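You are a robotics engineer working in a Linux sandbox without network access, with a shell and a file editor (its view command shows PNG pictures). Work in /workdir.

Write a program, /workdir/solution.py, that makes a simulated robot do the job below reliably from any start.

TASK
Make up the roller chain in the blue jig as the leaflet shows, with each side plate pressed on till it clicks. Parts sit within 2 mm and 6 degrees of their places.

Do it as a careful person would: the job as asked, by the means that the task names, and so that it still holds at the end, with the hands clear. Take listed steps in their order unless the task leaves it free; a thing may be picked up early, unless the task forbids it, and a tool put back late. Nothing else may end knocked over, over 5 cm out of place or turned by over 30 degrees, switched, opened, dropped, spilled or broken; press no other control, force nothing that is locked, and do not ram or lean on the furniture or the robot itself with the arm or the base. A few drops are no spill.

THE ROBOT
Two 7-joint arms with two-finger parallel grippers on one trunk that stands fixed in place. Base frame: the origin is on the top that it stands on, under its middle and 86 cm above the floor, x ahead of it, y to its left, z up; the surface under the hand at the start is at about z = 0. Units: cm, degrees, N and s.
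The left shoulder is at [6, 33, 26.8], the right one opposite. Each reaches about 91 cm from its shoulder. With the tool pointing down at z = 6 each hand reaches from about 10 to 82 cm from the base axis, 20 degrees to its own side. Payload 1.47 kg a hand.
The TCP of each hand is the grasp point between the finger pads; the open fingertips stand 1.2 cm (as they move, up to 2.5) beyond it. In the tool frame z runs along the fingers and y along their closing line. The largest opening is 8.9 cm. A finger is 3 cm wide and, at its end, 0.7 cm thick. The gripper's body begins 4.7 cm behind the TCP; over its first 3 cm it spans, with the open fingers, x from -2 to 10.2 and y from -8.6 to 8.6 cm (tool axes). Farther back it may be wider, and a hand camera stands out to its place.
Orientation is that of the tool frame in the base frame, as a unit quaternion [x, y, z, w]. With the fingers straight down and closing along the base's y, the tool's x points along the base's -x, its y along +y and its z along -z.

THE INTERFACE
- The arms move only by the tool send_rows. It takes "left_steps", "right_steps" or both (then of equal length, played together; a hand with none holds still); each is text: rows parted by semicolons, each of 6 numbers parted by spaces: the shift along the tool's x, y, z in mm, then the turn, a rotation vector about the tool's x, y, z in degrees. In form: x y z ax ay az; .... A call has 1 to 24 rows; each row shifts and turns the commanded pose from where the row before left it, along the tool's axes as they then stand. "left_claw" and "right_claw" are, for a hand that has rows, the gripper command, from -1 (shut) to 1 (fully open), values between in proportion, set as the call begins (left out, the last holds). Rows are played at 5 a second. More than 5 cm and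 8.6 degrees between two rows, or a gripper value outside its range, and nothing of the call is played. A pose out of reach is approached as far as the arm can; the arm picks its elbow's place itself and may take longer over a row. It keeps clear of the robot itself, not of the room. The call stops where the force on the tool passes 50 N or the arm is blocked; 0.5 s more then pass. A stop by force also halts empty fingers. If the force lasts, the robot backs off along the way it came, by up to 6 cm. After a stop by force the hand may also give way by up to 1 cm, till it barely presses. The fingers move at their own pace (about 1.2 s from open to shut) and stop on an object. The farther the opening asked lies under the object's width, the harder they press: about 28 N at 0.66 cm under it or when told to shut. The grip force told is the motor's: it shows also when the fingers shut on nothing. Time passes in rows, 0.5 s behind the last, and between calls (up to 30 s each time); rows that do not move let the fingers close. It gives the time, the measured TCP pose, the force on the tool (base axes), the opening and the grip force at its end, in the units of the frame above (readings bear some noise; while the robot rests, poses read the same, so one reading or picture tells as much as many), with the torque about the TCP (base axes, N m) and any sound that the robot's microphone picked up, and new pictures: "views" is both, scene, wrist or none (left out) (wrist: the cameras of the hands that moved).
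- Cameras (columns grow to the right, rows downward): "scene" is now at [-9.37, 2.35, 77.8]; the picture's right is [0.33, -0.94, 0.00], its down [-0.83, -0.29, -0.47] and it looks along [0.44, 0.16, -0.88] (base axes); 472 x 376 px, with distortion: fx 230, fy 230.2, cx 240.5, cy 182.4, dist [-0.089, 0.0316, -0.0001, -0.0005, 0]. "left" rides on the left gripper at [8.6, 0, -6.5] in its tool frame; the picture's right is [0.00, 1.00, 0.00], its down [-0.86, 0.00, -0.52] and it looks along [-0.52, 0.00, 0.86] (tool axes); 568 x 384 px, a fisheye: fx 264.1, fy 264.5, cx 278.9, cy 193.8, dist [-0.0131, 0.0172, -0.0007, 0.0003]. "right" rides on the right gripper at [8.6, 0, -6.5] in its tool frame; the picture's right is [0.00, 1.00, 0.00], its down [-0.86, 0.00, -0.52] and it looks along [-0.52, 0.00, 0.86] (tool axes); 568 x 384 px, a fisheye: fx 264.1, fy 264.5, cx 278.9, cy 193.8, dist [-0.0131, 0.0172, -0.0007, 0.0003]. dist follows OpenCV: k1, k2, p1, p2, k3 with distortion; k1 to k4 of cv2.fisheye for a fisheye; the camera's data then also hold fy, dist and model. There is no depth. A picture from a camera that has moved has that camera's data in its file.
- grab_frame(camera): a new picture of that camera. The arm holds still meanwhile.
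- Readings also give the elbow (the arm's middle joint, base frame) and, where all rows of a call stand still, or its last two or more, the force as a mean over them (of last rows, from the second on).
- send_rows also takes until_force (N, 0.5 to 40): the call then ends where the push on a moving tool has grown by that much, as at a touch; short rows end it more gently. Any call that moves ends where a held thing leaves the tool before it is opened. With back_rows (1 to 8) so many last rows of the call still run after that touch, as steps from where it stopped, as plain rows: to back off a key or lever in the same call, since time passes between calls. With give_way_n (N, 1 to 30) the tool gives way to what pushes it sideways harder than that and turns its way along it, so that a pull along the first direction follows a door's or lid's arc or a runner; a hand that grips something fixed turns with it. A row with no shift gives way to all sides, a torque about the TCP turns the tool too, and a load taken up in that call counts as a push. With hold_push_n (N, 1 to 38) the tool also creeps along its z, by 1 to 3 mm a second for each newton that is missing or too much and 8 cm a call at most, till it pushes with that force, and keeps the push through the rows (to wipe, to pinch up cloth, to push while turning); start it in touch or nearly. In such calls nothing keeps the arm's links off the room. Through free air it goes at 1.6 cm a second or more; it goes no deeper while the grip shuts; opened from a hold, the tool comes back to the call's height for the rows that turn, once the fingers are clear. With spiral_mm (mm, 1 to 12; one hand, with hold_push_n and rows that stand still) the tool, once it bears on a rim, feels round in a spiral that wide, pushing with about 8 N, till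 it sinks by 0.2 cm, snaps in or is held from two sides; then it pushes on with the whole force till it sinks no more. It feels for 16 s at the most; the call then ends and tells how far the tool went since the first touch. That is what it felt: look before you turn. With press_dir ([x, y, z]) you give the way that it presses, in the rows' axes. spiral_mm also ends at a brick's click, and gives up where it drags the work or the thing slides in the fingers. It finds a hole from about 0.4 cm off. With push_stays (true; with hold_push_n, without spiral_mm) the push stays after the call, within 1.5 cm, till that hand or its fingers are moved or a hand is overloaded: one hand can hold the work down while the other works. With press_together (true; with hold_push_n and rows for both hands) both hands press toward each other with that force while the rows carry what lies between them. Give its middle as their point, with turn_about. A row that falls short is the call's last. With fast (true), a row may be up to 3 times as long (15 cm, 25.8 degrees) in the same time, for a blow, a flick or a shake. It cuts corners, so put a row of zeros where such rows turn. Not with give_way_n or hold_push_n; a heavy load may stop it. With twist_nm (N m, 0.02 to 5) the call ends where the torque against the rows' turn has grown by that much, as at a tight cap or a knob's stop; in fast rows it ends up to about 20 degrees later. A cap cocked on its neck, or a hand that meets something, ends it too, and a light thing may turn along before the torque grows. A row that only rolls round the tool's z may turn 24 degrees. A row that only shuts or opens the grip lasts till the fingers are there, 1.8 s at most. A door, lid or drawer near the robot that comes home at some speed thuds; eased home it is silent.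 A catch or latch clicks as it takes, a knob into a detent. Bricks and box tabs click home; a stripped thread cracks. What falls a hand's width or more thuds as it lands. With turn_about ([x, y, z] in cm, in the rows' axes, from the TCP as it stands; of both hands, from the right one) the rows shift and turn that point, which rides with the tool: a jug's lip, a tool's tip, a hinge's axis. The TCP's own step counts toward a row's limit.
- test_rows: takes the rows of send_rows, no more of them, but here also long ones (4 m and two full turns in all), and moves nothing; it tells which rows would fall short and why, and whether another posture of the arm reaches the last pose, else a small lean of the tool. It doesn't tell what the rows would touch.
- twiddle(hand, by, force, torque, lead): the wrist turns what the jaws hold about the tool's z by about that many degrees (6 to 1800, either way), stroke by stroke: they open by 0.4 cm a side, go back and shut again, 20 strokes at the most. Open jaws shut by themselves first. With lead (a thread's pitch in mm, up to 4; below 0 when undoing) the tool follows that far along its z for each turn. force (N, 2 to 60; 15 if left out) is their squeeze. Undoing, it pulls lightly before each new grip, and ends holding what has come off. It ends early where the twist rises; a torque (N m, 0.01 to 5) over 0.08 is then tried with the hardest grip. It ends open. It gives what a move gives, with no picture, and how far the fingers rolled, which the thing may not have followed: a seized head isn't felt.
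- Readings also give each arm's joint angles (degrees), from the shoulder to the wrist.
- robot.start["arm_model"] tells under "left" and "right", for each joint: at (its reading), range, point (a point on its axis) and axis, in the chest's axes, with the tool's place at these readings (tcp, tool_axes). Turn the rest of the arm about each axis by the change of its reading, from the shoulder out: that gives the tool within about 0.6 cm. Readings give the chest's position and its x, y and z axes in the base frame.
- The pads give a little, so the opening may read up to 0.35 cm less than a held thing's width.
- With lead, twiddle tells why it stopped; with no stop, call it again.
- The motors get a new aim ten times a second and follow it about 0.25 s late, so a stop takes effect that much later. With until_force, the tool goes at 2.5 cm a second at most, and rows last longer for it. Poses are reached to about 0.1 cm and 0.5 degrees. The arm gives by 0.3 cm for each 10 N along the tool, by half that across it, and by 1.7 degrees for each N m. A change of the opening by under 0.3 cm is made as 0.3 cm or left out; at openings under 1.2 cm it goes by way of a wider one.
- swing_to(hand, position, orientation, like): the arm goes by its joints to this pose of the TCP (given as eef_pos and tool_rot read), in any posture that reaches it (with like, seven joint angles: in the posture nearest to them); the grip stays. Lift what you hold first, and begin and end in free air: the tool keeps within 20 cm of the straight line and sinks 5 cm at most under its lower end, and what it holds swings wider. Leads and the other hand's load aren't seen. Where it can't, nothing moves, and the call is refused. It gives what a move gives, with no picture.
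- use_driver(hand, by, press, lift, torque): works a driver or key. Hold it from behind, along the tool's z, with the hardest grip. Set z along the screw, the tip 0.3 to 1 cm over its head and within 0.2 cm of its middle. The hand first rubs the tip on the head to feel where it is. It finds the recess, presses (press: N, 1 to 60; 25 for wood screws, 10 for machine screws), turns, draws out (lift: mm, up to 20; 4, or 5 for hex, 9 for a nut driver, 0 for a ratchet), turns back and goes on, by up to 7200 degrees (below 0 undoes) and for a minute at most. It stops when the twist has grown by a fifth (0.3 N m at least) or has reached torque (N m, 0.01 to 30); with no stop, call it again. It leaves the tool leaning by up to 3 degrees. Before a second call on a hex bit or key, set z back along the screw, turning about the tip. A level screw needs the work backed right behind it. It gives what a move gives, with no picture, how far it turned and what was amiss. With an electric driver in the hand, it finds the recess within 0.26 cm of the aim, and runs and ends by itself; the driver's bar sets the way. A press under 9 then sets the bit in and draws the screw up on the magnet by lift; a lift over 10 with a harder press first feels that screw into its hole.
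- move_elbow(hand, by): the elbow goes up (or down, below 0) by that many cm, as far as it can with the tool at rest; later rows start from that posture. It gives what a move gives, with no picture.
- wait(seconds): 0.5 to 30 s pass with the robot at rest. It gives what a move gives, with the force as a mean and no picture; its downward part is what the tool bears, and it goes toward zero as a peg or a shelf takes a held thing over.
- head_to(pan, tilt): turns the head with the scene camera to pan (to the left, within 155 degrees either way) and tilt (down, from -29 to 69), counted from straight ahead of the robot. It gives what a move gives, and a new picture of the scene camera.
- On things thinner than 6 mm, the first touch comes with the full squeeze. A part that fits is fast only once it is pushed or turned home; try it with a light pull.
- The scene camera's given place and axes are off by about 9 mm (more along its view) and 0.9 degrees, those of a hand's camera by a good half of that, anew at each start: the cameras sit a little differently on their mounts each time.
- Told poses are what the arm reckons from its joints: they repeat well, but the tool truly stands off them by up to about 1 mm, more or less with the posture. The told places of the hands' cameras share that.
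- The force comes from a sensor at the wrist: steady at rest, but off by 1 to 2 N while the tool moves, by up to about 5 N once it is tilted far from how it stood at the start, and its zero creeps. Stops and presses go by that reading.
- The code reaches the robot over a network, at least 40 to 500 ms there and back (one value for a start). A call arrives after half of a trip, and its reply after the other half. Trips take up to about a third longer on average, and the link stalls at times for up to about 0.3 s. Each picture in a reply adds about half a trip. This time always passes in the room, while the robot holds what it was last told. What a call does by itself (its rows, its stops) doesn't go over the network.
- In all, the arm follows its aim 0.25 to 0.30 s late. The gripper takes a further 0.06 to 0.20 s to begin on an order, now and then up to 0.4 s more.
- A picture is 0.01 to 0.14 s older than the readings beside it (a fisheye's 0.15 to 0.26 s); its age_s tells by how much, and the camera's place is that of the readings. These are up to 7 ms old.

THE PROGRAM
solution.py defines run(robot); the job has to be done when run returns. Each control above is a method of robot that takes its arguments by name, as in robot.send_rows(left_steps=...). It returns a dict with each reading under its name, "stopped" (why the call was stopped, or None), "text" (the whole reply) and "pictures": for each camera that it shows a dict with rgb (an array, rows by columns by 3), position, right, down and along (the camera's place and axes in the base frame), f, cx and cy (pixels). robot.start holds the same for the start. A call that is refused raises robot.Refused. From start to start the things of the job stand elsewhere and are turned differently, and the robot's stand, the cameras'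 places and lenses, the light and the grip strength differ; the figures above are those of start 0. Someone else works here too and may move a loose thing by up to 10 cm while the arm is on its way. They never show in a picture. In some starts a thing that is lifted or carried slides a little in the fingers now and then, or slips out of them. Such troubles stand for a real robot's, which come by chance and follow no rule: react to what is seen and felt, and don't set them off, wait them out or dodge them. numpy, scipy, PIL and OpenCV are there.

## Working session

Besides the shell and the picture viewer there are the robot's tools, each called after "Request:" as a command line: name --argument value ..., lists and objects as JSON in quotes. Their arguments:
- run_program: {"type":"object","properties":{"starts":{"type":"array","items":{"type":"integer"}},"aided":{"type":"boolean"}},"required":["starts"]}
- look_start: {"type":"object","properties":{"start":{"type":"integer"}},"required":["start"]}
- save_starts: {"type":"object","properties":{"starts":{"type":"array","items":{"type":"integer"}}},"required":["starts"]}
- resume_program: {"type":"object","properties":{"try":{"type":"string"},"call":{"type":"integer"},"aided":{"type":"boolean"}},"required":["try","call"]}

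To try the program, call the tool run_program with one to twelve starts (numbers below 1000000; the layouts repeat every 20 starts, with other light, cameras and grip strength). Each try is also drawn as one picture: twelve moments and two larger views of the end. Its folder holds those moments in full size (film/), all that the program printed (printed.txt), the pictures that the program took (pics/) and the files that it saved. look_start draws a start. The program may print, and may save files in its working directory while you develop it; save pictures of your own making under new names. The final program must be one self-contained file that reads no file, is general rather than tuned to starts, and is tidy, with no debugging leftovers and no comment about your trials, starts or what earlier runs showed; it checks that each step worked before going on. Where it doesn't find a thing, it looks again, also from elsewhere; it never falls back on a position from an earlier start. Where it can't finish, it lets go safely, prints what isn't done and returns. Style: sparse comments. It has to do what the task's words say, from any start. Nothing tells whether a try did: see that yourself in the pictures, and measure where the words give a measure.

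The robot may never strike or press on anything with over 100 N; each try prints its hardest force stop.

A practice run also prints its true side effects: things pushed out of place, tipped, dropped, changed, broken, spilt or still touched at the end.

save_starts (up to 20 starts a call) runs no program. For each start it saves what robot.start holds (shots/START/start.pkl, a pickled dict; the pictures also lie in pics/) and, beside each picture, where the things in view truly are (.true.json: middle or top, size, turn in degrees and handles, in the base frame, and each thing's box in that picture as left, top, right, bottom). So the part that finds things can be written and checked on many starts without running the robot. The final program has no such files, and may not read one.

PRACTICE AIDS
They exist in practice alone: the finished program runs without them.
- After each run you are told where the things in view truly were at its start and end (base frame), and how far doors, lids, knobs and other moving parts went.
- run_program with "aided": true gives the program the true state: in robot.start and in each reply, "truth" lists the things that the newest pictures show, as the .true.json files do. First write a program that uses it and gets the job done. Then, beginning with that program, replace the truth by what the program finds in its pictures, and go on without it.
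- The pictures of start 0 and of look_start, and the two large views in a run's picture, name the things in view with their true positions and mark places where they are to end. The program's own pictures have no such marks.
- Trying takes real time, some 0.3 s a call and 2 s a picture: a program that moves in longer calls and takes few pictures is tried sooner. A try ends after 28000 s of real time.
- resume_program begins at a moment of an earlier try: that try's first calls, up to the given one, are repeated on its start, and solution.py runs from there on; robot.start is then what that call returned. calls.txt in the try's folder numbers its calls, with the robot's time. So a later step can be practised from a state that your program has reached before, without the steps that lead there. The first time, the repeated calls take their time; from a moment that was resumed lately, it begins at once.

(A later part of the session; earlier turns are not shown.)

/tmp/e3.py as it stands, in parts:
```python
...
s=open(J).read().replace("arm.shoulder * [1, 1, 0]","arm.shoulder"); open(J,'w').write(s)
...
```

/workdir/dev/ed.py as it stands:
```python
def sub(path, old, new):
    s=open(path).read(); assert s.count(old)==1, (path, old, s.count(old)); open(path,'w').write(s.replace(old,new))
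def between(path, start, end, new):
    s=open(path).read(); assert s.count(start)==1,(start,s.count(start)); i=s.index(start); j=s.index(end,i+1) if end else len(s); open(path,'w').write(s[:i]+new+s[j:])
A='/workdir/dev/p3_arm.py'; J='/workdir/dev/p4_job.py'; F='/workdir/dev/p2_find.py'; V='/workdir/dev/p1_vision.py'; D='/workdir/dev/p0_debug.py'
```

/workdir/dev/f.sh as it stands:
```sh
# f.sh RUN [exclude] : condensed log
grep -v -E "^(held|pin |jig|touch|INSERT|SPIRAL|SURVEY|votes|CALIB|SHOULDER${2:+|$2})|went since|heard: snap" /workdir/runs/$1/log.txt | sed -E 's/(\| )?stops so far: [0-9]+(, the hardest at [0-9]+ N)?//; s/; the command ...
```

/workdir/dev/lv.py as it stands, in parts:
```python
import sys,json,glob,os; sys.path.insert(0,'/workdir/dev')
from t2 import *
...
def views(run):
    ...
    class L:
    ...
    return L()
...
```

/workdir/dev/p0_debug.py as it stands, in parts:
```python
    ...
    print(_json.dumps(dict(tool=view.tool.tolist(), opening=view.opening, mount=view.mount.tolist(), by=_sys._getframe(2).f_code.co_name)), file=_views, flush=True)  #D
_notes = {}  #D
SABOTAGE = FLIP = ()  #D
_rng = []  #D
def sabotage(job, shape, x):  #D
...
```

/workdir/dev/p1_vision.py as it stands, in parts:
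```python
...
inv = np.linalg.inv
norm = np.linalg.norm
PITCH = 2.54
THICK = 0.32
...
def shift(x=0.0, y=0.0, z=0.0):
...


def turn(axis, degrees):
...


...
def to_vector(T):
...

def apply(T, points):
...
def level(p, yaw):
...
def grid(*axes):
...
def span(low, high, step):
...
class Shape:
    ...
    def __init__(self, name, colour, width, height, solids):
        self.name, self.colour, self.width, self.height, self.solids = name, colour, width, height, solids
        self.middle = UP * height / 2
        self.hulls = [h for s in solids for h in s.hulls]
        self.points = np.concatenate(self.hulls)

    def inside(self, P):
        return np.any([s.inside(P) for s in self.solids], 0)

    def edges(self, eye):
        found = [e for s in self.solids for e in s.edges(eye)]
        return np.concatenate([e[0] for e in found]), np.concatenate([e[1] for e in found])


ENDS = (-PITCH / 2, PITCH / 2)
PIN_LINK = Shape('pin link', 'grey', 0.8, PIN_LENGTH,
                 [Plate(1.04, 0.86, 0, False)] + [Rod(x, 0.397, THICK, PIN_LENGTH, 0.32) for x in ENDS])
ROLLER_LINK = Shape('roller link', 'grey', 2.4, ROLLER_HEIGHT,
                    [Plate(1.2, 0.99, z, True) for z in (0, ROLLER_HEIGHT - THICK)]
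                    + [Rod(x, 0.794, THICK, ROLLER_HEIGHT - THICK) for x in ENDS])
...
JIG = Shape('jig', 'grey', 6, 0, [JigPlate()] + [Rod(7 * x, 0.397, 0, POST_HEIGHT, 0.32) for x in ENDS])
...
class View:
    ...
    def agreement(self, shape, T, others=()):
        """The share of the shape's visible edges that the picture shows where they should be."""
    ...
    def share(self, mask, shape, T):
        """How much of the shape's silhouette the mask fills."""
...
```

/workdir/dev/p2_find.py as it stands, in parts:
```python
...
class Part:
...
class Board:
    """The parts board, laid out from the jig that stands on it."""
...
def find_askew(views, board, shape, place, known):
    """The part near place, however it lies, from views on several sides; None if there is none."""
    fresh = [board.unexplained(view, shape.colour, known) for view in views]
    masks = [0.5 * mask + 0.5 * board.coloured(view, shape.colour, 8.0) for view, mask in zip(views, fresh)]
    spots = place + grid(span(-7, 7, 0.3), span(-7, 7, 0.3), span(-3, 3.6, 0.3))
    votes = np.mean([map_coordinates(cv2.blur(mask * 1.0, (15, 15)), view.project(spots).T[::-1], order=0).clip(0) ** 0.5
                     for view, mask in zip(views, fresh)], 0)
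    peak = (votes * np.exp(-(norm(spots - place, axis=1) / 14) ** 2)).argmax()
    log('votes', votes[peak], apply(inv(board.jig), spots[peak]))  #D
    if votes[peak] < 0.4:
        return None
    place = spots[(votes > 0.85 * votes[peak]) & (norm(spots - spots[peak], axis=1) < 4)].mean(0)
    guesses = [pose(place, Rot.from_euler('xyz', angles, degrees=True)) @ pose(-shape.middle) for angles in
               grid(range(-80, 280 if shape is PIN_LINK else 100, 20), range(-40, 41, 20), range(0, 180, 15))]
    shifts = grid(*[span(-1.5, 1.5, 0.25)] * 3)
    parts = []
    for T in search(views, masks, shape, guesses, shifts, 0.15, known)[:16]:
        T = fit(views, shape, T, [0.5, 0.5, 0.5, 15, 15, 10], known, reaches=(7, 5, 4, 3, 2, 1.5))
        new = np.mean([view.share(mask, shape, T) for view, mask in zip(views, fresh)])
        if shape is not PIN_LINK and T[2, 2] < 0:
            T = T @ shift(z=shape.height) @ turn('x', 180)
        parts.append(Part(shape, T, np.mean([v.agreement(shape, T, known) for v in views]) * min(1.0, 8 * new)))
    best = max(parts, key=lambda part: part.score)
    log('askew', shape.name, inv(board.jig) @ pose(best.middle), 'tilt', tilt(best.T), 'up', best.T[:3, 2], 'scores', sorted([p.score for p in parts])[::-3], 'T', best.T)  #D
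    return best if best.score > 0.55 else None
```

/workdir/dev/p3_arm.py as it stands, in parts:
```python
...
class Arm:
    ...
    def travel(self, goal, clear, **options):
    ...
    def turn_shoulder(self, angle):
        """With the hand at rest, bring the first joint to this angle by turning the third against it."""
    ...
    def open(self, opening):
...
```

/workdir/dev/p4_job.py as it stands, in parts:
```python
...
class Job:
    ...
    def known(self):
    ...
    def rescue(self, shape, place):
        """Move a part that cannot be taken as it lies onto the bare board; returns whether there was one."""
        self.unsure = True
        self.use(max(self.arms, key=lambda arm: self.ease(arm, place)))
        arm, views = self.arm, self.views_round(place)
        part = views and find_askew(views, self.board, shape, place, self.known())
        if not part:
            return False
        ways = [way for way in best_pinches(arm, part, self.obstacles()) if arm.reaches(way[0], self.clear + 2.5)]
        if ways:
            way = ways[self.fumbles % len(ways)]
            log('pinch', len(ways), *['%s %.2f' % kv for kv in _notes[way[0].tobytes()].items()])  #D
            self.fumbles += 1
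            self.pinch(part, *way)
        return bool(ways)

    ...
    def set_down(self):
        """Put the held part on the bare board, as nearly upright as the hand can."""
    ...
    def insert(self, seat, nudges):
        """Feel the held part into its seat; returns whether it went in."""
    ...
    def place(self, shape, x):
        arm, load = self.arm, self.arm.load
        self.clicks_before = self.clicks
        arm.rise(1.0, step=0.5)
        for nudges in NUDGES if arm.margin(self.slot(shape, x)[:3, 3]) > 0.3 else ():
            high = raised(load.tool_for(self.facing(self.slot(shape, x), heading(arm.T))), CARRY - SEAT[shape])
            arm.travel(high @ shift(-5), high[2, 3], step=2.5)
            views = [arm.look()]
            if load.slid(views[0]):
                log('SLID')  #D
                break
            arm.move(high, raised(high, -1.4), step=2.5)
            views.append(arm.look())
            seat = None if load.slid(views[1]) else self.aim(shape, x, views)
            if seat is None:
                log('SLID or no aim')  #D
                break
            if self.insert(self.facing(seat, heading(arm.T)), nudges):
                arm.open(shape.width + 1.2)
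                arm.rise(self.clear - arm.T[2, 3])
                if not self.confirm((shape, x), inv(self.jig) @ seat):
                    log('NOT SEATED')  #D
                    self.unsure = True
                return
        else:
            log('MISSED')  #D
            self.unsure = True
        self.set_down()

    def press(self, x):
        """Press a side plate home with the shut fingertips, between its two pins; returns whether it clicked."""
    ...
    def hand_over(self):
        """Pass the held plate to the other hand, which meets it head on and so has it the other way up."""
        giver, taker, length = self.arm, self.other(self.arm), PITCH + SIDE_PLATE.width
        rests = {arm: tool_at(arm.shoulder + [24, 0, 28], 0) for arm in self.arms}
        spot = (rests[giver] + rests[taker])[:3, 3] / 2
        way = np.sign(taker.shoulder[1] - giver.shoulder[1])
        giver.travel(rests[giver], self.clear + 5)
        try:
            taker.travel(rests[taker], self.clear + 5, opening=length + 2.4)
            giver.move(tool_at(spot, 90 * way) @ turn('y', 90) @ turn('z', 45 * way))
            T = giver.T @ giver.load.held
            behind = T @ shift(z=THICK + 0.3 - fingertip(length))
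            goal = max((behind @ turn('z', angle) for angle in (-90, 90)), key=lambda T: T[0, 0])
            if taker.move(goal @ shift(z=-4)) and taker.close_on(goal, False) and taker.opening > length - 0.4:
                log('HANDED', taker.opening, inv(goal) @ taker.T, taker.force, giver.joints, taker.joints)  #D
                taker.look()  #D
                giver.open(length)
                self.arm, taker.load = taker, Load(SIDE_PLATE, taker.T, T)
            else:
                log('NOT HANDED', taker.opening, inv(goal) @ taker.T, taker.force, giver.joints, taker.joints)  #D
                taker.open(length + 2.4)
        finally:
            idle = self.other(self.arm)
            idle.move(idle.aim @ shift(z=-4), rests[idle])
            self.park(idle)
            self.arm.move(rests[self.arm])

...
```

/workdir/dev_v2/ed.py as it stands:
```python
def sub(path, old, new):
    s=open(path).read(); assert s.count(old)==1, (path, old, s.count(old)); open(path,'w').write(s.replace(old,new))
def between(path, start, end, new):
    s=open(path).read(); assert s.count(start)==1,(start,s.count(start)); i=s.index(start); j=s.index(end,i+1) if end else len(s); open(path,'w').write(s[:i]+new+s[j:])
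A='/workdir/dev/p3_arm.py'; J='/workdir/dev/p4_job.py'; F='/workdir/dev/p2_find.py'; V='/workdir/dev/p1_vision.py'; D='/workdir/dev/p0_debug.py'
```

View /workdir/pics/m.png

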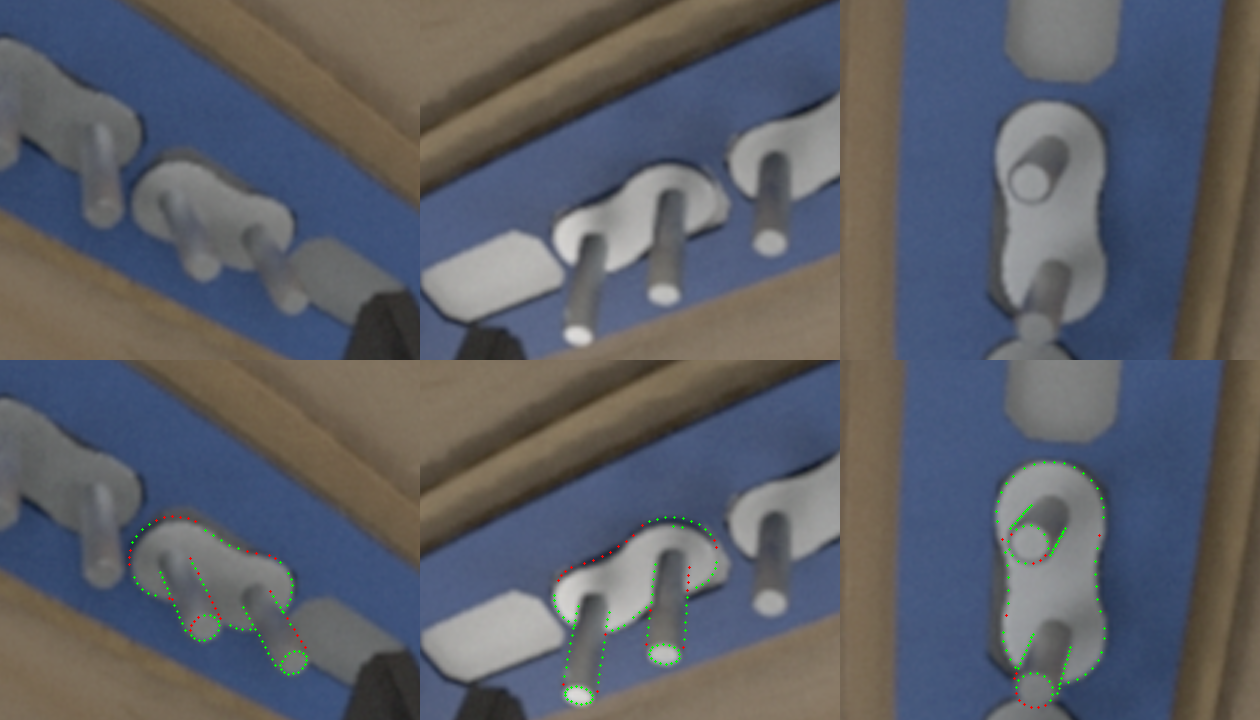

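```bash
cd /workdir && cat > /tmp/e4.py <<'EOF'
import sys; sys.path.insert(0,'/workdir/dev')
from ed import *
sub(V,"""        self.points = np.concatenate(self.hulls)

    def inside(self, P):
        return np.any([s.inside(P) for s in self.solids], 0)
""","""        self.points = np.concatenate(self.hulls)

    def inside(self, P):
        return np.any([s.inside(P) for s in self.solids], 0)

    def overlap(self, T, things):
        \"\"\"The share of the shape that would lie inside the things, were it at T.\"\"\"
        body = grid(*[span(low + 0.1, high - 0.1, 0.15) for low, high in zip(self.points.min(0), self.points.max(0))])
        body = apply(T, body[self.inside(body)])
        return np.any([shape.inside(apply(inv(U), body)) for shape, U in things], 0).mean()
""")
sub(F,"if votes[peak] < 0.4:","if votes[peak] < 0.25:")
between(F,"        new = np.mean([view.share(mask, shape, T)","    best = max(parts","""        if shape is not PIN_LINK and T[2, 2] < 0:
            T = T @ shift(z=shape.height) @ turn('x', 180)
        new = shape.overlap(T, known) < 0.2 and all(norm((T - U)[:3, 3]) > 1.2 for kind, U in known if kind is shape)
        parts.append(Part(shape, T, new * np.mean([view.agreement(shape, T, known) for view in views])))
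""")
sub(J,"""                return
        else:
            log('MISSED')  #D
            self.unsure = True
        self.set_down()""","""                return
            log('MISSED')  #D
            self.unsure = True
        self.set_down()""")
sub(J,"""        giver.travel(rests[giver], self.clear + 5)
""","""        giver.travel(rests[giver], self.clear + 5)
        giver.turn_shoulder(0.0)
""")
sub(D,"_notes = {}  #D","""_notes = {}  #D
def log_case(shape, place, known):  #D
    with open('cases.jsonl', 'a') as f: print(_json.dumps(dict(end=_count[0], shape=shape.name, place=list(place), known=[(s.name, T.tolist()) for s, T in known])), file=f)  #D""")
sub(J,"        part = views and find_askew(","        log_case(shape, place, self.known())  #D\n        part = views and find_askew(")
EOF
python3 /tmp/e4.py && cat > dev/t10.py <<'EOF'
from lv import *
import time, lv
def log(*a): print('   ',*[(np.round(to_vector(b)[:3],2) if getattr(b,'shape',())==(4,4) else np.round(b,2)) if not isinstance(b,str) else b for b in a][:9])
lv.log=log
P=lambda x:(PIN_LINK,shift(x*PITCH,0,-THICK)); R=lambda x:(ROLLER_LINK,shift(x*PITCH,0,0))
j=[31.3,25.97,4.73,89.9]
cases=[('018_start35',i,j,PIN_LINK,(x,0,1),pl,t) for i,x,pl,t in [(26,-5,[P(-2)],'0'),(29,5,[P(-2)],'0'),(26,-5,[P(-2),P(0)],'none'),(29,5,[P(-2),P(0)],'none')]]
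cases+=[('018_start35',26,j,ROLLER_LINK,(-5,0,1),[P(-2)],'none'),('018_start35',54,j,PIN_LINK,(-36,-5,-3.7),[P(-2)],'none (steel strip)')]
for run,i,j,shape,place,placed,truth in cases:
    V=views('/workdir/runs/'+run); vs=[V[k] for k in range(i,i+3)]; jig=level(j[:3],j[3]); t=time.time()
    print(run,i,truth)
    r=find_askew(vs,Board(jig),shape,apply(jig,np.array(place,float)),[(JIG,jig)]+[(s,jig@T) for s,T in placed]); print('    ->',r and round(r.score,2),'%.0fs'%(time.time()-t))
EOF
python3 dev/t10.py; for s in 33 43 46; do echo "== $s"; sh dev/f.sh 018_start$s "placed|part |HANDED|PRESS|TAKE OFF|ADOPT|SET DOWN|pinched"; done
```

```text
018_start35 26 0
    votes 0.45 [-1.28  0.16  2.8 ]
    askew pin link [-0.02  0.13  1.49] tilt 8.7 up [-0.15  0.    0.99] scores [0.82 0.57 0.48 0.39 0.32 0.3 ]
    -> 0.82 15s
018_start35 29 0
    votes 0.3 [1.28 0.44 2.8 ]
    askew pin link [0.02 0.13 1.5 ] tilt 8.37 up [-0.15  0.    0.99] scores [0.81 0.55 0.39 0.35 0.31 0.  ]
    -> 0.81 15s
018_start35 26 none
    votes 0.29 [-11.99  -4.03   4.6 ]
    askew pin link [-13.25  -3.84   3.63] tilt 139.62 up [-0.65  0.01 -0.76] scores [0.3  0.25 0.25 0.22 0.21 0.16]
    -> None 15s
018_start35 29 none
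    votes 0.24 [6.33 7.   4.6 ]
    -> None 0s
018_start35 26 none
    votes 0.45 [-1.28  0.16  2.8 ]
    askew roller link [-0.02  0.07  1.49] tilt 5.92 up [-0.05  0.09  0.99] scores [0.38 0.31 0.29 0.26 0.25 0.23]
    -> None 11s
018_start35 54 none (steel strip)
    votes 0.98 [-36.74  -5.15  -3.4 ]
    askew pin link [-37.7   -5.11  -4.99] tilt 79.34 up [-0.98  0.06  0.18] scores [0.38 0.33 0.31 0.3  0.28 0.27]
    -> None 15s
== 33
v20 SABOTAGE pin link edge [-2.77 -2.95] -18.10
v20 DROPPED
v45 SABOTAGE roller link other [-20.92 12.40] 19.02
v45 DROPPED
v51 strays [-5.00 0.00 1.00] [5.00 0.00 1.00] 
v60 askew roller link [-21.18 17.15 -3.59] tilt 89.14 up [0.98 -0.20 0.02] scores [0.79
v60 pinch 6 merit 0.16 yaw -11.30 pitch -12.00 along -1.80 room 0.25 bite 0.60 skew 1.07 askew 25.00 w 4.93
v87 SABOTAGE flip
v88 DROPPED
v127 SABOTAGE side plate jig [0.45 -0.26] 18.12
v127 DROPPED
v134 NO ROOM
v134 AWKWARD
v137 askew side plate [1.70 -5.46 -1.35] tilt 2.25 up [0.04 -0.00 1.00] scores [0.88
v137 pinch 5 merit -1.42 yaw -177.28 pitch 0.00 along -1.20 room 0.16 bite 0.29 skew 0.22 askew 25.00 w 4.61
v163 SABOTAGE flip
v164 DROPPED
== 43
v20 SABOTAGE pin link other [-18.54 6.16] 11.53
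v20 DROPPED
v25 AWKWARD
v28 askew pin link [-18.57 6.17 2.38] tilt 0.31 up [-0.00 0.00 1.00] scores [0.79
v28 pinch 16 merit 0.55 yaw -168.58 pitch 0.00 along -0.00 room 0.25 bite 0.60 skew 0.24 askew 25.00 w 3.33
v53 SABOTAGE roller link jig [-4.28 0.02] -9.59
v53 DROPPED
v59 strays [-2.47 -1.37 1.00] [5.00 -0.00 1.00]
v62 askew roller link [-4.47 0.10 4.09] tilt 0.39 up [-0.01 0.00 1.00] scores [0.84
v62 pinch 12 merit 0.55 yaw 79.98 pitch 0.00 along -0.00 room 0.25 bite 0.60 skew 0.34 askew 25.00 w 2.40
v79 SLID or no aim
v94 SABOTAGE flip
v95 DROPPED
v111 SABOTAGE side plate stand [-26.91 7.08] 9.35
v111 DROPPED
v119   NOTE t=844.3 move [36.29 36.00 12.53] stopped in row 17 (left hand): the held thing left the tool
v119 DROPPED
v125 gone
v130 AWKWARD
v133 askew side plate [-0.37 -8.74 -1.40] tilt 0.70 up [0.01 -0.00 1.00] scores [0.91
v133 pinch 6 merit -1.59 yaw 126.94 pitch 0.00 along -0.00 room 0.25 bite 0.13 skew 0.41 askew 25.00 w 2.07
v144   NOTE t=1084.5 move [30.61 32.81 26.77] heard: thud | stopped in row 13 (left hand): the held thing left the tool
v144 DROPPED
v149 strays [-0.96 10.46 -0.50] [-5.00 -0.00 1.00] 
v152 askew side plate [0.05 10.94 -0.37] tilt 6.31 up [-0.03 -0.11 0.99] scores [0.69
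v152 pinch 12 merit -0.70 yaw 111.30 pitch 0.00 along -0.00 room 0.25 bite 0.20 skew 3.61 askew 25.00 w 2.09
v157 strays [-1.00 10.47 -0.50] [-5.00 0.00 1.00] 
v160 askew side plate [0.02 10.91 -0.36] tilt 5.75 up [-0.03 -0.10 0.99] scores [0.70
v160 pinch 12 merit -0.68 yaw -68.69 pitch -0.00 along -0.00 room 0.25 bite 0.20 skew 3.26 askew 25.00 w 2.09
v165 strays [-1.02 10.47 -0.50] [-5.00 0.00 1.00] 
v168 askew side plate [0.06 10.96 -0.38] tilt 4.99 up [-0.02 -0.09 1.00] scores [0.70
v168 pinch 12 merit -0.72 yaw -68.61 pitch -12.00 along -0.00 room 0.25 bite 0.25 skew 1.38 askew 25.00 w 2.08
v173 strays [-0.98 10.46 -0.50] [-5.00 0.00 1.00] 
v176 askew side plate [0.01 10.94 -0.38] tilt 6.07 up [-0.02 -0.10 0.99] scores [0.69
v176 pinch 12 merit -2.30 yaw -158.39 pitch -0.00 along -1.80 room 0.25 bite 0.09 skew 5.14 askew 25.00 w 1.83
v190 SABOTAGE flip
v191 DROPPED
v210 SLID
== 46
v20   NOTE t=151.2 move [36.43 36.46 15.05] the left wrist leant on something, up to 43 N | hardest press of base, trunk or arm so far: 35 N  | stoppe
v20   NOTE t=153.7 open [36.45 36.46 15.03] hardest press of base, trunk or arm so far: 35 N 
v20 SABOTAGE pin link topple [15.50 -1.49] -11.53
v20   NOTE t=155.5 move [37.66 36.47 17.90] hardest press of base, trunk or arm so far: 35 N 
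v20 DROPPED
v20   NOTE t=157.1 move [34.23 42.00 17.68] hardest press of base, trunk or arm so far: 35 N 
v21   NOTE t=162.2 move [34.34 21.04 17.66] hardest press of base, trunk or arm so far: 35 N 
v22   NOTE t=166.9 move [34.25 -0.04 17.83] hardest press of base, trunk or arm so far: 35 N 
v23   NOTE t=177.9 move [36.21 22.43 12.65] hardest press of base, trunk or arm so far: 35 N 
v24   NOTE t=181.3 move [36.14 27.54 12.62] hardest press of base, trunk or arm so far: 35 N 
v25 strays [16.63 -1.54 -0.48] [-5.00 -0.00 1.00] 
v25   NOTE t=189.5 move [37.77 37.59 13.59] hardest press of base, trunk or arm so far: 35 N 
v26   NOTE t=195.8 move [37.80 37.59 13.58] hardest press of base, trunk or arm so far: 35 N 
v27   NOTE t=201.9 move [37.82 37.58 13.62] hardest press of base, trunk or arm so far: 35 N 
v28 askew pin link [16.52 -1.98 -0.76] tilt 100.73 up [0.90 -0.40 -0.19] scores [0.81
v28 pinch 15 merit -1.35 yaw -23.46 pitch -12.00 along -1.80 room 0.25 bite 0.50 skew 2.05 askew 33.73 w 4.62
v28   NOTE t=236.3 move [37.85 37.60 10.79] hardest press of base, trunk or arm so far: 35 N 
v28   NOTE t=241.3 move [36.97 38.08 5.92] hardest press of base, trunk or arm so far: 35 N 
v28   NOTE t=243.4 close_on [36.99 38.09 5.95] hardest press of base, trunk or arm so far: 35 N 
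v28   NOTE t=245.0 move [36.93 38.08 6.95] hardest press of base, trunk or arm so far: 35 N 
v28   NOTE t=251.1 move [36.22 44.57 7.94] hardest press of base, trunk or arm so far: 35 N 
v28   NOTE t=255.8 descend [36.24 44.52 5.83] hardest press of base, trunk or arm so far: 35 N 
v28   NOTE t=257.5 open [36.22 44.53 5.82] hardest press of base, trunk or arm so far: 35 N 
v28   NOTE t=259.0 move [36.15 41.30 8.11] hardest press of base, trunk or arm so far: 35 N 
v28   NOTE t=264.9 move [34.55 41.87 17.25] hardest press of base, trunk or arm so far: 35 N 
v28   NOTE t=266.6 move [34.32 41.99 17.73] hardest press of base, trunk or arm so far: 35 N 
v29   NOTE t=273.8 move [34.21 20.98 17.70] hardest press of base, trunk or arm so far: 35 N 
v30   NOTE t=278.5 move [34.35 -0.05 17.72] hardest press of base, trunk or arm so far: 35 N 
v31   NOTE t=289.5 move [36.23 17.33 12.65] hardest press of base, trunk or arm so far: 35 N 
v32   NOTE t=294.8 move [26.31 45.99 11.48] hardest press of base, trunk or arm so far: 35 N 
v33   NOTE t=298.8 move [26.88 40.99 9.96] hardest press of base, trunk or arm so far: 35 N 
v34   NOTE t=303.3 move [26.82 41.06 7.22] hardest press of base, trunk or arm so far: 35 N 
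v34   NOTE t=305.1 move [26.91 41.08 6.48] hardest press of base, trunk or arm so far: 35 N 
v34   NOTE t=306.8 close_on [26.91 41.08 6.47] hardest press of base, trunk or arm so far: 35 N 
v35   NOTE t=310.3 move [26.89 41.07 7.43] hardest press of base, trunk or arm so far: 35 N 
v35   NOTE t=314.2 move [36.24 26.01 13.23] hardest press of base, trunk or arm so far: 35 N 
v36   NOTE t=318.2 move [36.34 21.00 11.90] hardest press of base, trunk or arm so far: 35 N 
v37   NOTE t=322.5 move [36.23 21.04 8.63] hardest press of base, trunk or arm so far: 35 N 
v37   NOTE t=324.7 move [36.28 20.94 8.41] hardest press of base, trunk or arm so far: 35 N 
v37   NOTE t=326.1 move [36.31 20.93 8.25] hardest press of base, trunk or arm so far: 35 N 
v37   NOTE t=327.5 move [36.32 20.93 8.14] hardest press of base, trunk or arm so far: 35 N 
v37   NOTE t=329.8 descend [36.34 20.91 7.96] hardest press of base, trunk or arm so far: 35 N 
v37   NOTE t=337.2 open [36.34 21.15 7.65] hardest press of base, trunk or arm so far: 35 N 
v37   NOTE t=338.8 move [36.29 21.14 11.21] hardest press of base, trunk or arm so far: 35 N 
v37   NOTE t=340.1 move [36.30 22.47 12.68] hardest press of base, trunk or arm so far: 35 N 
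v38   NOTE t=346.3 move [31.01 45.75 11.42] hardest press of base, trunk or arm so far: 35 N 
v39   NOTE t=351.3 move [35.91 45.97 9.94] hardest press of base, trunk or arm so far: 35 N 
v40   NOTE t=355.8 move [35.88 45.87 7.20] hardest press of base, trunk or arm so far: 35 N 
v40   NOTE t=357.7 move [36.02 45.91 6.48] hardest press of base, trunk or arm so far: 35 N 
v40   NOTE t=359.5 close_on [36.02 45.91 6.49] hardest press of base, trunk or arm so far: 35 N 
v41   NOTE t=363.1 move [35.96 45.89 7.50] hardest press of base, trunk or arm so far: 35 N 
v41   NOTE t=367.0 move [36.38 21.03 13.23] hardest press of base, trunk or arm so far: 35 N 
v42   NOTE t=371.0 move [36.25 26.11 11.82] hardest press of base, trunk or arm so far: 35 N 
v43   NOTE t=375.2 move [36.27 26.05 8.69] hardest press of base, trunk or arm so far: 35 N 
v43   NOTE t=376.6 move [36.35 26.04 8.50] hardest press of base, trunk or arm so far: 35 N 
v43   NOTE t=377.9 move [36.34 26.04 8.36] hardest press of base, trunk or arm so far: 35 N 
v43   NOTE t=379.4 move [36.37 26.05 8.22] hardest press of base, trunk or arm so far: 35 N 
v43   NOTE t=382.1 descend [36.42 26.08 7.68] hardest press of base, trunk or arm so far: 35 N 
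v43   NOTE t=383.7 open [36.42 26.08 7.68] hardest press of base, trunk or arm so far: 35 N 
v43   NOTE t=385.2 move [36.35 26.04 11.21] hardest press of base, trunk or arm so far: 35 N 
v43   NOTE t=386.6 move [36.36 24.59 12.64] hardest press of base, trunk or arm so far: 35 N 
v44   NOTE t=396.2 move [30.96 5.92 10.73] hardest press of base, trunk or arm so far: 35 N 
v45   NOTE t=400.2 move [31.37 1.05 9.34] hardest press of base, trunk or arm so far: 35 N 
v46   NOTE t=404.8 move [31.37 1.05 6.55] hardest press of base, trunk or arm so far: 35 N 
v46   NOTE t=406.5 move [31.26 1.07 5.73] hardest press of base, trunk or arm so far: 35 N 
v46   NOTE t=408.1 close_on [31.28 1.04 5.77] hardest press of base, trunk or arm so far: 35 N 
v47   NOTE t=411.4 move [31.30 1.10 6.79] hardest press of base, trunk or arm so far: 35 N 
v47   NOTE t=414.7 move [36.36 18.37 12.60] hardest press of base, trunk or arm so far: 35 N 
v48   NOTE t=418.5 move [36.41 13.27 11.18] hardest press of base, trunk or arm so far: 35 N 
v49   NOTE t=422.3 move [36.35 13.39 10.99] hardest press of base, trunk or arm so far: 35 N 
v49   NOTE t=423.7 move [36.32 13.39 10.70] hardest press of base, trunk or arm so far: 35 N 
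v49   NOTE t=425.2 move [36.34 13.38 10.56] hardest press of base, trunk or arm so far: 35 N 
v49   NOTE t=426.6 move [36.36 13.41 10.38] hardest press of base, trunk or arm so far: 35 N 
v49   NOTE t=432.4 descend [36.35 13.37 7.30] hardest press of base, trunk or arm so far: 35 N 
v49   NOTE t=434.5 open [36.35 13.38 7.30] hardest press of base, trunk or arm so far: 35 N 
v49   NOTE t=436.1 move [36.31 13.42 10.84] hardest press of base, trunk or arm so far: 35 N 
v49   NOTE t=437.4 move [36.28 14.76 12.65] hardest press of base, trunk or arm so far: 35 N 
v50   NOTE t=441.7 move [43.59 6.00 10.84] hardest press of base, trunk or arm so far: 35 N 
v51   NOTE t=445.8 move [43.29 1.00 9.21] hardest press of base, trunk or arm so far: 35 N 
v52   NOTE t=450.4 move [43.31 1.06 6.58] hardest press of base, trunk or arm so far: 35 N 
v52   NOTE t=452.2 move [43.33 1.05 5.75] hardest press of base, trunk or arm so far: 35 N 
v52   NOTE t=454.1 close_on [43.33 1.05 5.77] hardest press of base, trunk or arm so far: 35 N 
v53   NOTE t=457.4 move [43.26 1.02 6.70] hardest press of base, trunk or arm so far: 35 N 
v53   NOTE t=460.2 move [31.59 16.98 11.09] hardest press of base, trunk or arm so far: 35 N 
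v53   NOTE t=462.4 open [31.64 16.96 11.06] hardest press of base, trunk or arm so far: 35 N 
v53 SABOTAGE roller link edge [-4.06 4.69] -22.85
v53   NOTE t=463.5 move [31.62 17.00 14.10] hardest press of base, trunk or arm so far: 35 N 
v53 DROPPED
v53   NOTE t=465.8 move [34.24 -0.04 17.68] hardest press of base, trunk or arm so far: 35 N 
v54   NOTE t=470.8 move [34.28 21.06 17.56] hardest press of base, trunk or arm so far: 35 N 
v55   NOTE t=475.8 move [34.29 41.89 17.75] hardest press of base, trunk or arm so far: 35 N 
v56   NOTE t=484.4 move [36.48 20.11 12.67] hardest press of base, trunk or arm so far: 35 N 
v57   NOTE t=488.0 move [36.30 24.99 12.61] hardest press of base, trunk or arm so far: 35 N 
v58   NOTE t=491.4 move [36.41 30.13 12.66] hardest press of base, trunk or arm so far: 35 N 
v59 strays [-3.33 7.46 -0.50] [-5.00 0.00 1.00] 
v59   NOTE t=501.0 move [28.91 17.68 13.58] hardest press of base, trunk or arm so far: 35 N 
v60   NOTE t=507.4 move [28.94 17.69 13.66] hardest press of base, trunk or arm so far: 35 N 
v61   NOTE t=513.5 move [28.94 17.65 13.67] hardest press of base, trunk or arm so far: 35 N 
v62 askew roller link [-3.69 7.08 -0.27] tilt 89.36 up [0.55 -0.84 0.01] scores [0.87
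v62 pinch 15 merit -0.24 yaw 123.35 pitch -12.00 along 0.60 room 0.25 bite 0.43 skew 0.25 askew 25.00 w 4.93
v62   NOTE t=543.1 move [28.08 19.06 11.26] hardest press of base, trunk or arm so far: 35 N 
v62   NOTE t=548.1 move [28.68 18.13 6.41] hardest press of base, trunk or arm so far: 35 N 
v62   NOTE t=550.3 close_on [28.68 18.14 6.42] hardest press of base, trunk or arm so far: 35 N 
v62   NOTE t=552.0 move [28.69 18.20 7.42] hardest press of base, trunk or arm so far: 35 N 
v62   NOTE t=557.3 move [34.38 45.56 8.47] hardest press of base, trunk or arm so far: 35 N 
v62   NOTE t=562.2 descend [34.40 45.57 6.40] hardest press of base, trunk or arm so far: 35 N 
v62   NOTE t=563.8 open [34.39 45.58 6.39] hardest press of base, trunk or arm so far: 35 N 
v62   NOTE t=565.4 move [34.27 42.29 8.67] hardest press of base, trunk or arm so far: 35 N 
v62   NOTE t=571.2 move [34.30 42.02 17.33] hardest press of base, trunk or arm so far: 35 N 
v62   NOTE t=573.0 move [34.28 41.98 17.72] hardest press of base, trunk or arm so far: 35 N 
v63   NOTE t=579.1 move [34.24 20.93 17.74] hardest press of base, trunk or arm so far: 35 N 
v64   NOTE t=583.4 move [34.33 0.01 17.80] hardest press of base, trunk or arm so far: 35 N 
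v65   NOTE t=591.1 move [36.39 22.45 12.52] hardest press of base, trunk or arm so far: 35 N 
v66   NOTE t=594.8 move [36.25 27.58 12.62] hardest press of base, trunk or arm so far: 35 N 
v67   NOTE t=598.8 move [36.31 14.86 12.65] hardest press of base, trunk or arm so far: 35 N 
v68   NOTE t=602.9 move [36.92 3.92 10.84] hardest press of base, trunk or arm so far: 35 N 
v69   NOTE t=607.6 move [37.34 -0.86 9.25] hardest press of base, trunk or arm so far: 35 N 
v70   NOTE t=612.2 move [37.31 -0.97 6.61] hardest press of base, trunk or arm so far: 35 N 
v70   NOTE t=614.0 move [37.30 -0.93 5.75] hardest press of base, trunk or arm so far: 35 N 
v70   NOTE t=615.9 close_on [37.29 -0.94 5.77] hardest press of base, trunk or arm so far: 35 N 
v71   NOTE t=619.3 move [37.28 -0.96 6.75] hardest press of base, trunk or arm so far: 35 N 
v71   NOTE t=622.9 move [36.40 23.52 12.47] hardest press of base, trunk or arm so far: 35 N 
< truncated lines 204-519 >
...arm so far: 35 N 
v143   NOTE t=1452.6 open [30.55 -4.96 5.61] hardest press of base, trunk or arm so far: 35 N 
v143   NOTE t=1454.2 move [30.52 -4.98 9.61] hardest press of base, trunk or arm so far: 35 N 
v143 DROPPED
v143   NOTE t=1457.6 move [29.91 -33.17 25.87] hardest press of base, trunk or arm so far: 35 N 
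v143   NOTE t=1462.7 move [34.35 42.05 17.67] hardest press of base, trunk or arm so far: 35 N 
v144   NOTE t=1468.1 move [34.49 21.20 17.83] hardest press of base, trunk or arm so far: 35 N 
v145   NOTE t=1472.8 move [34.25 -0.10 17.62] hardest press of base, trunk or arm so far: 35 N 
v146   NOTE t=1479.0 move [36.50 30.03 12.78] hardest press of base, trunk or arm so far: 35 N 
v147   NOTE t=1485.2 move [30.33 -0.01 10.90] hardest press of base, trunk or arm so far: 35 N 
v148   NOTE t=1489.4 move [30.43 -5.04 9.14] hardest press of base, trunk or arm so far: 35 N 
v149   NOTE t=1493.9 move [30.58 -5.01 6.53] hardest press of base, trunk or arm so far: 35 N 
v149   NOTE t=1495.6 move [30.53 -4.97 5.70] hardest press of base, trunk or arm so far: 35 N 
v149   NOTE t=1497.2 descend [30.54 -4.99 5.68] hardest press of base, trunk or arm so far: 35 N 
v149   NOTE t=1498.9 close_on [30.56 -5.02 5.75] hardest press of base, trunk or arm so far: 35 N 
v150   NOTE t=1502.6 move [30.51 -4.96 6.67] hardest press of base, trunk or arm so far: 35 N 
v150   NOTE t=1507.3 move [36.52 31.03 12.55] hardest press of base, trunk or arm so far: 35 N 
v151   NOTE t=1511.2 move [36.39 26.00 11.10] hardest press of base, trunk or arm so far: 35 N 
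v152   NOTE t=1515.0 move [36.48 26.09 10.91] hardest press of base, trunk or arm so far: 35 N 
v152   NOTE t=1516.3 move [36.46 26.09 10.68] hardest press of base, trunk or arm so far: 35 N 
v152   NOTE t=1517.7 move [36.47 26.06 10.56] hardest press of base, trunk or arm so far: 35 N 
v152   NOTE t=1519.2 move [36.49 26.08 10.34] hardest press of base, trunk or arm so far: 35 N 
v152   NOTE t=1523.4 descend [36.49 26.05 9.54] hardest press of base, trunk or arm so far: 35 N 
v152   NOTE t=1525.1 open [36.49 26.05 9.54] hardest press of base, trunk or arm so far: 35 N 
v152   NOTE t=1526.4 move [36.45 26.07 11.15] hardest press of base, trunk or arm so far: 35 N 
v152   NOTE t=1527.9 move [36.40 27.55 12.62] hardest press of base, trunk or arm so far: 35 N 
v153   NOTE t=1533.5 move [36.48 26.17 11.22] hardest press of base, trunk or arm so far: 35 N 
v153   NOTE t=1534.7 move [36.41 26.08 10.65] hardest press of base, trunk or arm so far: 35 N 
v153   NOTE t=1535.9 move [36.41 26.12 10.49] hardest press of base, trunk or arm so far: 35 N 
v153   NOTE t=1537.1 move [36.42 26.09 10.29] hardest press of base, trunk or arm so far: 35 N 
v153   NOTE t=1539.8 descend [36.47 26.06 9.76] hardest press of base, trunk or arm so far: 35 N 
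v153   NOTE t=1541.0 press [36.50 26.06 9.76] hardest press of base, trunk or arm so far: 35 N 
v153   NOTE t=1542.1 press [36.51 26.08 9.75] hardest press of base, trunk or arm so far: 35 N 
v153   NOTE t=1543.3 press [36.51 26.08 9.75] hardest press of base, trunk or arm so far: 35 N 
v153   NOTE t=1544.6 press [36.51 26.08 9.75] hardest press of base, trunk or arm so far: 35 N 
v153   NOTE t=1545.8 press [36.51 26.08 9.75] hardest press of base, trunk or arm so far: 35 N 
v153   NOTE t=1546.9 press [36.50 26.08 9.75] hardest press of base, trunk or arm so far: 35 N 
v153   NOTE t=1548.2 press [36.50 26.08 9.75] hardest press of base, trunk or arm so far: 35 N 
v153   NOTE t=1549.4 press [36.50 26.09 9.75] hardest press of base, trunk or arm so far: 35 N 
v153   NOTE t=1550.7 press [36.50 26.09 9.74] hardest press of base, trunk or arm so far: 35 N 
v153   NOTE t=1551.8 press [36.49 26.08 9.74] hardest press of base, trunk or arm so far: 35 N 
v153   NOTE t=1553.0 press [36.49 26.09 9.74] hardest press of base, trunk or arm so far: 35 N 
v153   NOTE t=1554.2 press [36.49 26.09 9.74] hardest press of base, trunk or arm so far: 35 N 
v153   NOTE t=1555.5 press [36.49 26.09 9.74] hardest press of base, trunk or arm so far: 35 N 
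v153   NOTE t=1556.7 press [36.48 26.09 9.74] hardest press of base, trunk or arm so far: 35 N 
v153   NOTE t=1557.8 press [36.48 26.09 9.74] hardest press of base, trunk or arm so far: 35 N 
v153   NOTE t=1559.1 press [36.47 26.09 9.74] hardest press of base, trunk or arm so far: 35 N 
v153   NOTE t=1560.4 press [36.47 26.10 9.74] hardest press of base, trunk or arm so far: 35 N 
v153   NOTE t=1561.7 press [36.47 26.10 9.73] hardest press of base, trunk or arm so far: 35 N 
v153   NOTE t=1563.4 press [36.39 26.04 9.76] hardest press of base, trunk or arm so far: 35 N 
v153   NOTE t=1564.8 move [36.40 26.11 12.59] hardest press of base, trunk or arm so far: 35 N 
v153   NOTE t=1566.0 move [36.16 26.13 11.18] hardest press of base, trunk or arm so far: 35 N 
v153   NOTE t=1567.2 move [36.14 26.08 10.78] hardest press of base, trunk or arm so far: 35 N 
v153   NOTE t=1568.4 move [36.12 26.07 10.49] hardest press of base, trunk or arm so far: 35 N 
v153   NOTE t=1569.6 move [36.14 26.08 10.23] hardest press of base, trunk or arm so far: 35 N 
v153   NOTE t=1571.9 descend [36.17 26.06 9.76] hardest press of base, trunk or arm so far: 35 N 
v153   NOTE t=1573.2 press [36.20 26.06 9.76] hardest press of base, trunk or arm so far: 35 N 
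v153   NOTE t=1574.4 press [36.21 26.10 9.75] hardest press of base, trunk or arm so far: 35 N 
v153   NOTE t=1575.7 press [36.22 26.10 9.74] hardest press of base, trunk or arm so far: 35 N 
v153   NOTE t=1576.8 press [36.21 26.10 9.74] hardest press of base, trunk or arm so far: 35 N 
v153   NOTE t=1578.0 press [36.21 26.10 9.74] hardest press of base, trunk or arm so far: 35 N 
v153   NOTE t=1579.2 press [36.20 26.10 9.74] hardest press of base, trunk or arm so far: 35 N 
v153   NOTE t=1580.3 press [36.20 26.10 9.73] hardest press of base, trunk or arm so far: 35 N 
v153   NOTE t=1581.6 press [36.19 26.10 9.73] hardest press of base, trunk or arm so far: 35 N 
v153   NOTE t=1582.8 press [36.19 26.10 9.73] hardest press of base, trunk or arm so far: 35 N 
v153   NOTE t=1583.9 press [36.18 26.11 9.73] hardest press of base, trunk or arm so far: 35 N 
v153   NOTE t=1585.0 press [36.18 26.11 9.73] hardest press of base, trunk or arm so far: 35 N 
v153   NOTE t=1586.2 press [36.18 26.11 9.73] hardest press of base, trunk or arm so far: 35 N 
v153   NOTE t=1587.4 press [36.18 26.11 9.72] hardest press of base, trunk or arm so far: 35 N 
v153   NOTE t=1588.8 press [36.17 26.11 9.72] hardest press of base, trunk or arm so far: 35 N 
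v153   NOTE t=1590.0 press [36.16 26.11 9.72] hardest press of base, trunk or arm so far: 35 N 
v153   NOTE t=1591.2 press [36.16 26.11 9.72] hardest press of base, trunk or arm so far: 35 N 
v153   NOTE t=1592.5 press [36.16 26.12 9.72] hardest press of base, trunk or arm so far: 35 N 
v153   NOTE t=1593.8 press [36.16 26.12 9.72] hardest press of base, trunk or arm so far: 35 N 
v153   NOTE t=1595.6 press [36.17 26.10 9.75] hardest press of base, trunk or arm so far: 35 N 
v153   NOTE t=1596.9 move [36.12 26.05 12.71] hardest press of base, trunk or arm so far: 35 N 
v153   NOTE t=1598.0 move [36.68 26.13 11.09] hardest press of base, trunk or arm so far: 35 N 
v153   NOTE t=1599.2 move [36.73 26.03 10.63] hardest press of base, trunk or arm so far: 35 N 
v153   NOTE t=1600.5 move [36.73 26.06 10.46] hardest press of base, trunk or arm so far: 35 N 
v153   NOTE t=1601.6 move [36.73 26.08 10.25] hardest press of base, trunk or arm so far: 35 N 
v153   NOTE t=1603.9 descend [36.74 26.07 9.77] hardest press of base, trunk or arm so far: 35 N 
v153   NOTE t=1605.1 press [36.77 26.07 9.77] hardest press of base, trunk or arm so far: 35 N 
v153   NOTE t=1606.3 press [36.78 26.09 9.76] hardest press of base, trunk or arm so far: 35 N 
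v153   NOTE t=1607.6 press [36.78 26.09 9.76] hardest press of base, trunk or arm so far: 35 N 
v153   NOTE t=1608.9 press [36.78 26.09 9.76] hardest press of base, trunk or arm so far: 35 N 
v153   NOTE t=1610.0 press [36.78 26.09 9.76] hardest press of base, trunk or arm so far: 35 N 
v153   NOTE t=1611.2 press [36.78 26.09 9.76] hardest press of base, trunk or arm so far: 35 N 
v153   NOTE t=1612.5 press [36.78 26.09 9.76] hardest press of base, trunk or arm so far: 35 N 
v153   NOTE t=1613.7 press [36.78 26.09 9.76] hardest press of base, trunk or arm so far: 35 N 
v153   NOTE t=1614.9 press [36.78 26.10 9.75] hardest press of base, trunk or arm so far: 35 N 
v153   NOTE t=1616.1 press [36.78 26.09 9.75] hardest press of base, trunk or arm so far: 35 N 
v153   NOTE t=1617.3 press [36.78 26.10 9.75] hardest press of base, trunk or arm so far: 35 N 
v153   NOTE t=1618.5 press [36.77 26.10 9.75] hardest press of base, trunk or arm so far: 35 N 
v153   NOTE t=1619.8 press [36.77 26.10 9.75] hardest press of base, trunk or arm so far: 35 N 
v153   NOTE t=1620.9 press [36.77 26.10 9.75] hardest press of base, trunk or arm so far: 35 N 
v153   NOTE t=1622.1 press [36.77 26.10 9.75] hardest press of base, trunk or arm so far: 35 N 
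v153   NOTE t=1623.3 press [36.77 26.10 9.75] hardest press of base, trunk or arm so far: 35 N 
v153   NOTE t=1624.5 press [36.77 26.10 9.75] hardest press of base, trunk or arm so far: 35 N 
v153   NOTE t=1625.7 press [36.76 26.11 9.75] hardest press of base, trunk or arm so far: 35 N 
v153   NOTE t=1627.5 press [36.78 26.10 9.77] hardest press of base, trunk or arm so far: 35 N 
v153   NOTE t=1628.8 move [36.73 26.08 12.67] hardest press of base, trunk or arm so far: 35 N 
v153   NOTE t=1632.2 move [36.43 26.06 11.08] hardest press of base, trunk or arm so far: 35 N 
v153   NOTE t=1636.0 move [36.46 26.05 9.61] hardest press of base, trunk or arm so far: 35 N 
v153   NOTE t=1637.8 close_on [36.45 26.05 9.61] hardest press of base, trunk or arm so far: 35 N 
v153   NOTE t=1639.8 move [36.45 26.04 10.10] hardest press of base, trunk or arm so far: 35 N 
v153   NOTE t=1644.5 move [36.45 26.07 11.09] hardest press of base, trunk or arm so far: 35 N 
v153   NOTE t=1648.3 move [29.97 32.99 28.05] hardest press of base, trunk or arm so far: 35 N 
v153   NOTE t=1650.0 move [29.93 -32.92 27.95] hardest press of base, trunk or arm so far: 35 N 
v153   NOTE t=1653.6 move [30.01 -0.01 28.11] hardest press of base, trunk or arm so far: 35 N 
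v153   NOTE t=1657.3 move [30.08 -8.27 28.07] hardest press of base, trunk or arm so far: 35 N 
v153   NOTE t=1661.7 move [29.94 -4.28 28.16] hardest press of base, trunk or arm so far: 35 N 
v153   NOTE t=1664.2 close_on [29.87 -4.31 28.09] hardest press of base, trunk or arm so far: 35 N 
v154   NOTE t=1668.2 open [30.01 0.06 28.06] hardest press of base, trunk or arm so far: 35 N 
v154   NOTE t=1672.3 move [29.90 33.02 27.91] hardest press of base, trunk or arm so far: 35 N 
v154   NOTE t=1675.7 move [30.12 54.88 26.10] hardest press of base, trunk or arm so far: 35 N 
v154   NOTE t=1681.1 move [29.98 -33.00 28.00] hardest press of base, trunk or arm so far: 35 N 
v154   NOTE t=1685.8 move [30.49 -5.22 7.70] hardest press of base, trunk or arm so far: 35 N 
v154   NOTE t=1690.7 descend [30.51 -5.19 5.61] hardest press of base, trunk or arm so far: 35 N 
v154   NOTE t=1692.4 open [30.49 -5.21 5.60] hardest press of base, trunk or arm so far: 35 N 
v154   NOTE t=1693.9 move [30.44 -5.16 9.61] hardest press of base, trunk or arm so far: 35 N 
v154   NOTE t=1697.3 move [29.91 -33.09 25.99] hardest press of base, trunk or arm so far: 35 N 
v154   NOTE t=1703.3 move [34.32 42.09 17.70] hardest press of base, trunk or arm so far: 35 N 
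v155   NOTE t=1708.0 move [34.23 20.91 17.69] hardest press of base, trunk or arm so far: 35 N 
v156   NOTE t=1712.4 move [34.44 -0.05 17.85] hardest press of base, trunk or arm so far: 35 N 
v157   NOTE t=1718.7 move [36.46 30.12 12.71] hardest press of base, trunk or arm so far: 35 N 
v158   NOTE t=1724.8 move [30.69 -0.13 10.77] hardest press of base, trunk or arm so far: 35 N 
v159   NOTE t=1728.8 move [30.44 -5.20 9.20] hardest press of base, trunk or arm so far: 35 N 
v160   NOTE t=1733.6 move [30.58 -5.20 6.49] hardest press of base, trunk or arm so far: 35 N 
v160   NOTE t=1735.4 move [30.56 -5.20 5.72] hardest press of base, trunk or arm so far: 35 N 
v160   NOTE t=1736.9 descend [30.57 -5.22 5.71] hardest press of base, trunk or arm so far: 35 N 
v160   NOTE t=1738.8 close_on [30.57 -5.24 5.77] hardest press of base, trunk or arm so far: 35 N 
v161   NOTE t=1742.5 move [30.62 -5.19 6.72] hardest press of base, trunk or arm so far: 35 N 
v161   NOTE t=1748.0 move [36.43 30.92 12.65] hardest press of base, trunk or arm so far: 35 N 
v162   NOTE t=1751.6 move [36.45 25.90 11.14] hardest press of base, trunk or arm so far: 35 N 
v163   NOTE t=1755.3 move [36.39 26.01 10.95] hardest press of base, trunk or arm so far: 35 N 
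v163   NOTE t=1756.7 move [36.40 26.02 10.75] hardest press of base, trunk or arm so far: 35 N 
v163   NOTE t=1758.0 move [36.41 26.01 10.61] hardest press of base, trunk or arm so far: 35 N 
v163   NOTE t=1759.4 move [36.45 26.00 10.50] hardest press of base, trunk or arm so far: 35 N 
v163   NOTE t=1763.5 descend [36.50 26.01 9.70] hardest press of base, trunk or arm so far: 35 N 
v163   NOTE t=1765.0 open [36.50 26.01 9.69] hardest press of base, trunk or arm so far: 35 N 
v163   NOTE t=1766.3 move [36.48 26.02 11.18] hardest press of base, trunk or arm so far: 35 N 
v163   NOTE t=1767.8 move [36.34 27.55 12.66] hardest press of base, trunk or arm so far: 35 N 
v164   NOTE t=1773.3 move [36.40 26.07 11.20] hardest press of base, trunk or arm so far: 35 N 
v164   NOTE t=1774.4 move [36.39 26.07 10.66] hardest press of base, trunk or arm so far: 35 N 
v164   NOTE t=1775.6 move [36.35 26.09 10.51] hardest press of base, trunk or arm so far: 35 N 
v164   NOTE t=1776.7 move [36.38 26.07 10.30] hardest press of base, trunk or arm so far: 35 N 
v164   NOTE t=1778.8 descend [36.43 26.07 9.91] hardest press of base, trunk or arm so far: 35 N 
v164   NOTE t=1780.0 press [36.47 26.13 9.90] hardest press of base, trunk or arm so far: 35 N 
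v164   NOTE t=1781.2 press [36.45 26.08 9.89] hardest press of base, trunk or arm so far: 35 N 
v164   NOTE t=1782.4 press [36.49 26.11 9.88] hardest press of base, trunk or arm so far: 35 N 
v164   NOTE t=1783.7 press [36.49 26.11 9.87] hardest press of base, trunk or arm so far: 35 N 
v164   NOTE t=1784.9 press [36.50 26.11 9.86] hardest press of base, trunk or arm so far: 35 N 
v164   NOTE t=1786.1 press [36.51 26.11 9.86] hardest press of base, trunk or arm so far: 35 N 
v164   NOTE t=1789.0 press [36.36 26.13 9.88] hardest press of base, trunk or arm so far: 35 N 
v164   NOTE t=1790.7 move [36.29 26.03 12.65] hardest press of base, trunk or arm so far: 35 N 
v164   NOTE t=1791.9 move [36.31 26.07 12.67] hardest press of base, trunk or arm so far: 35 N 
v164   NOTE t=1793.4 move [36.20 26.07 19.17] hardest press of base, trunk or arm so far: 35 N 
```

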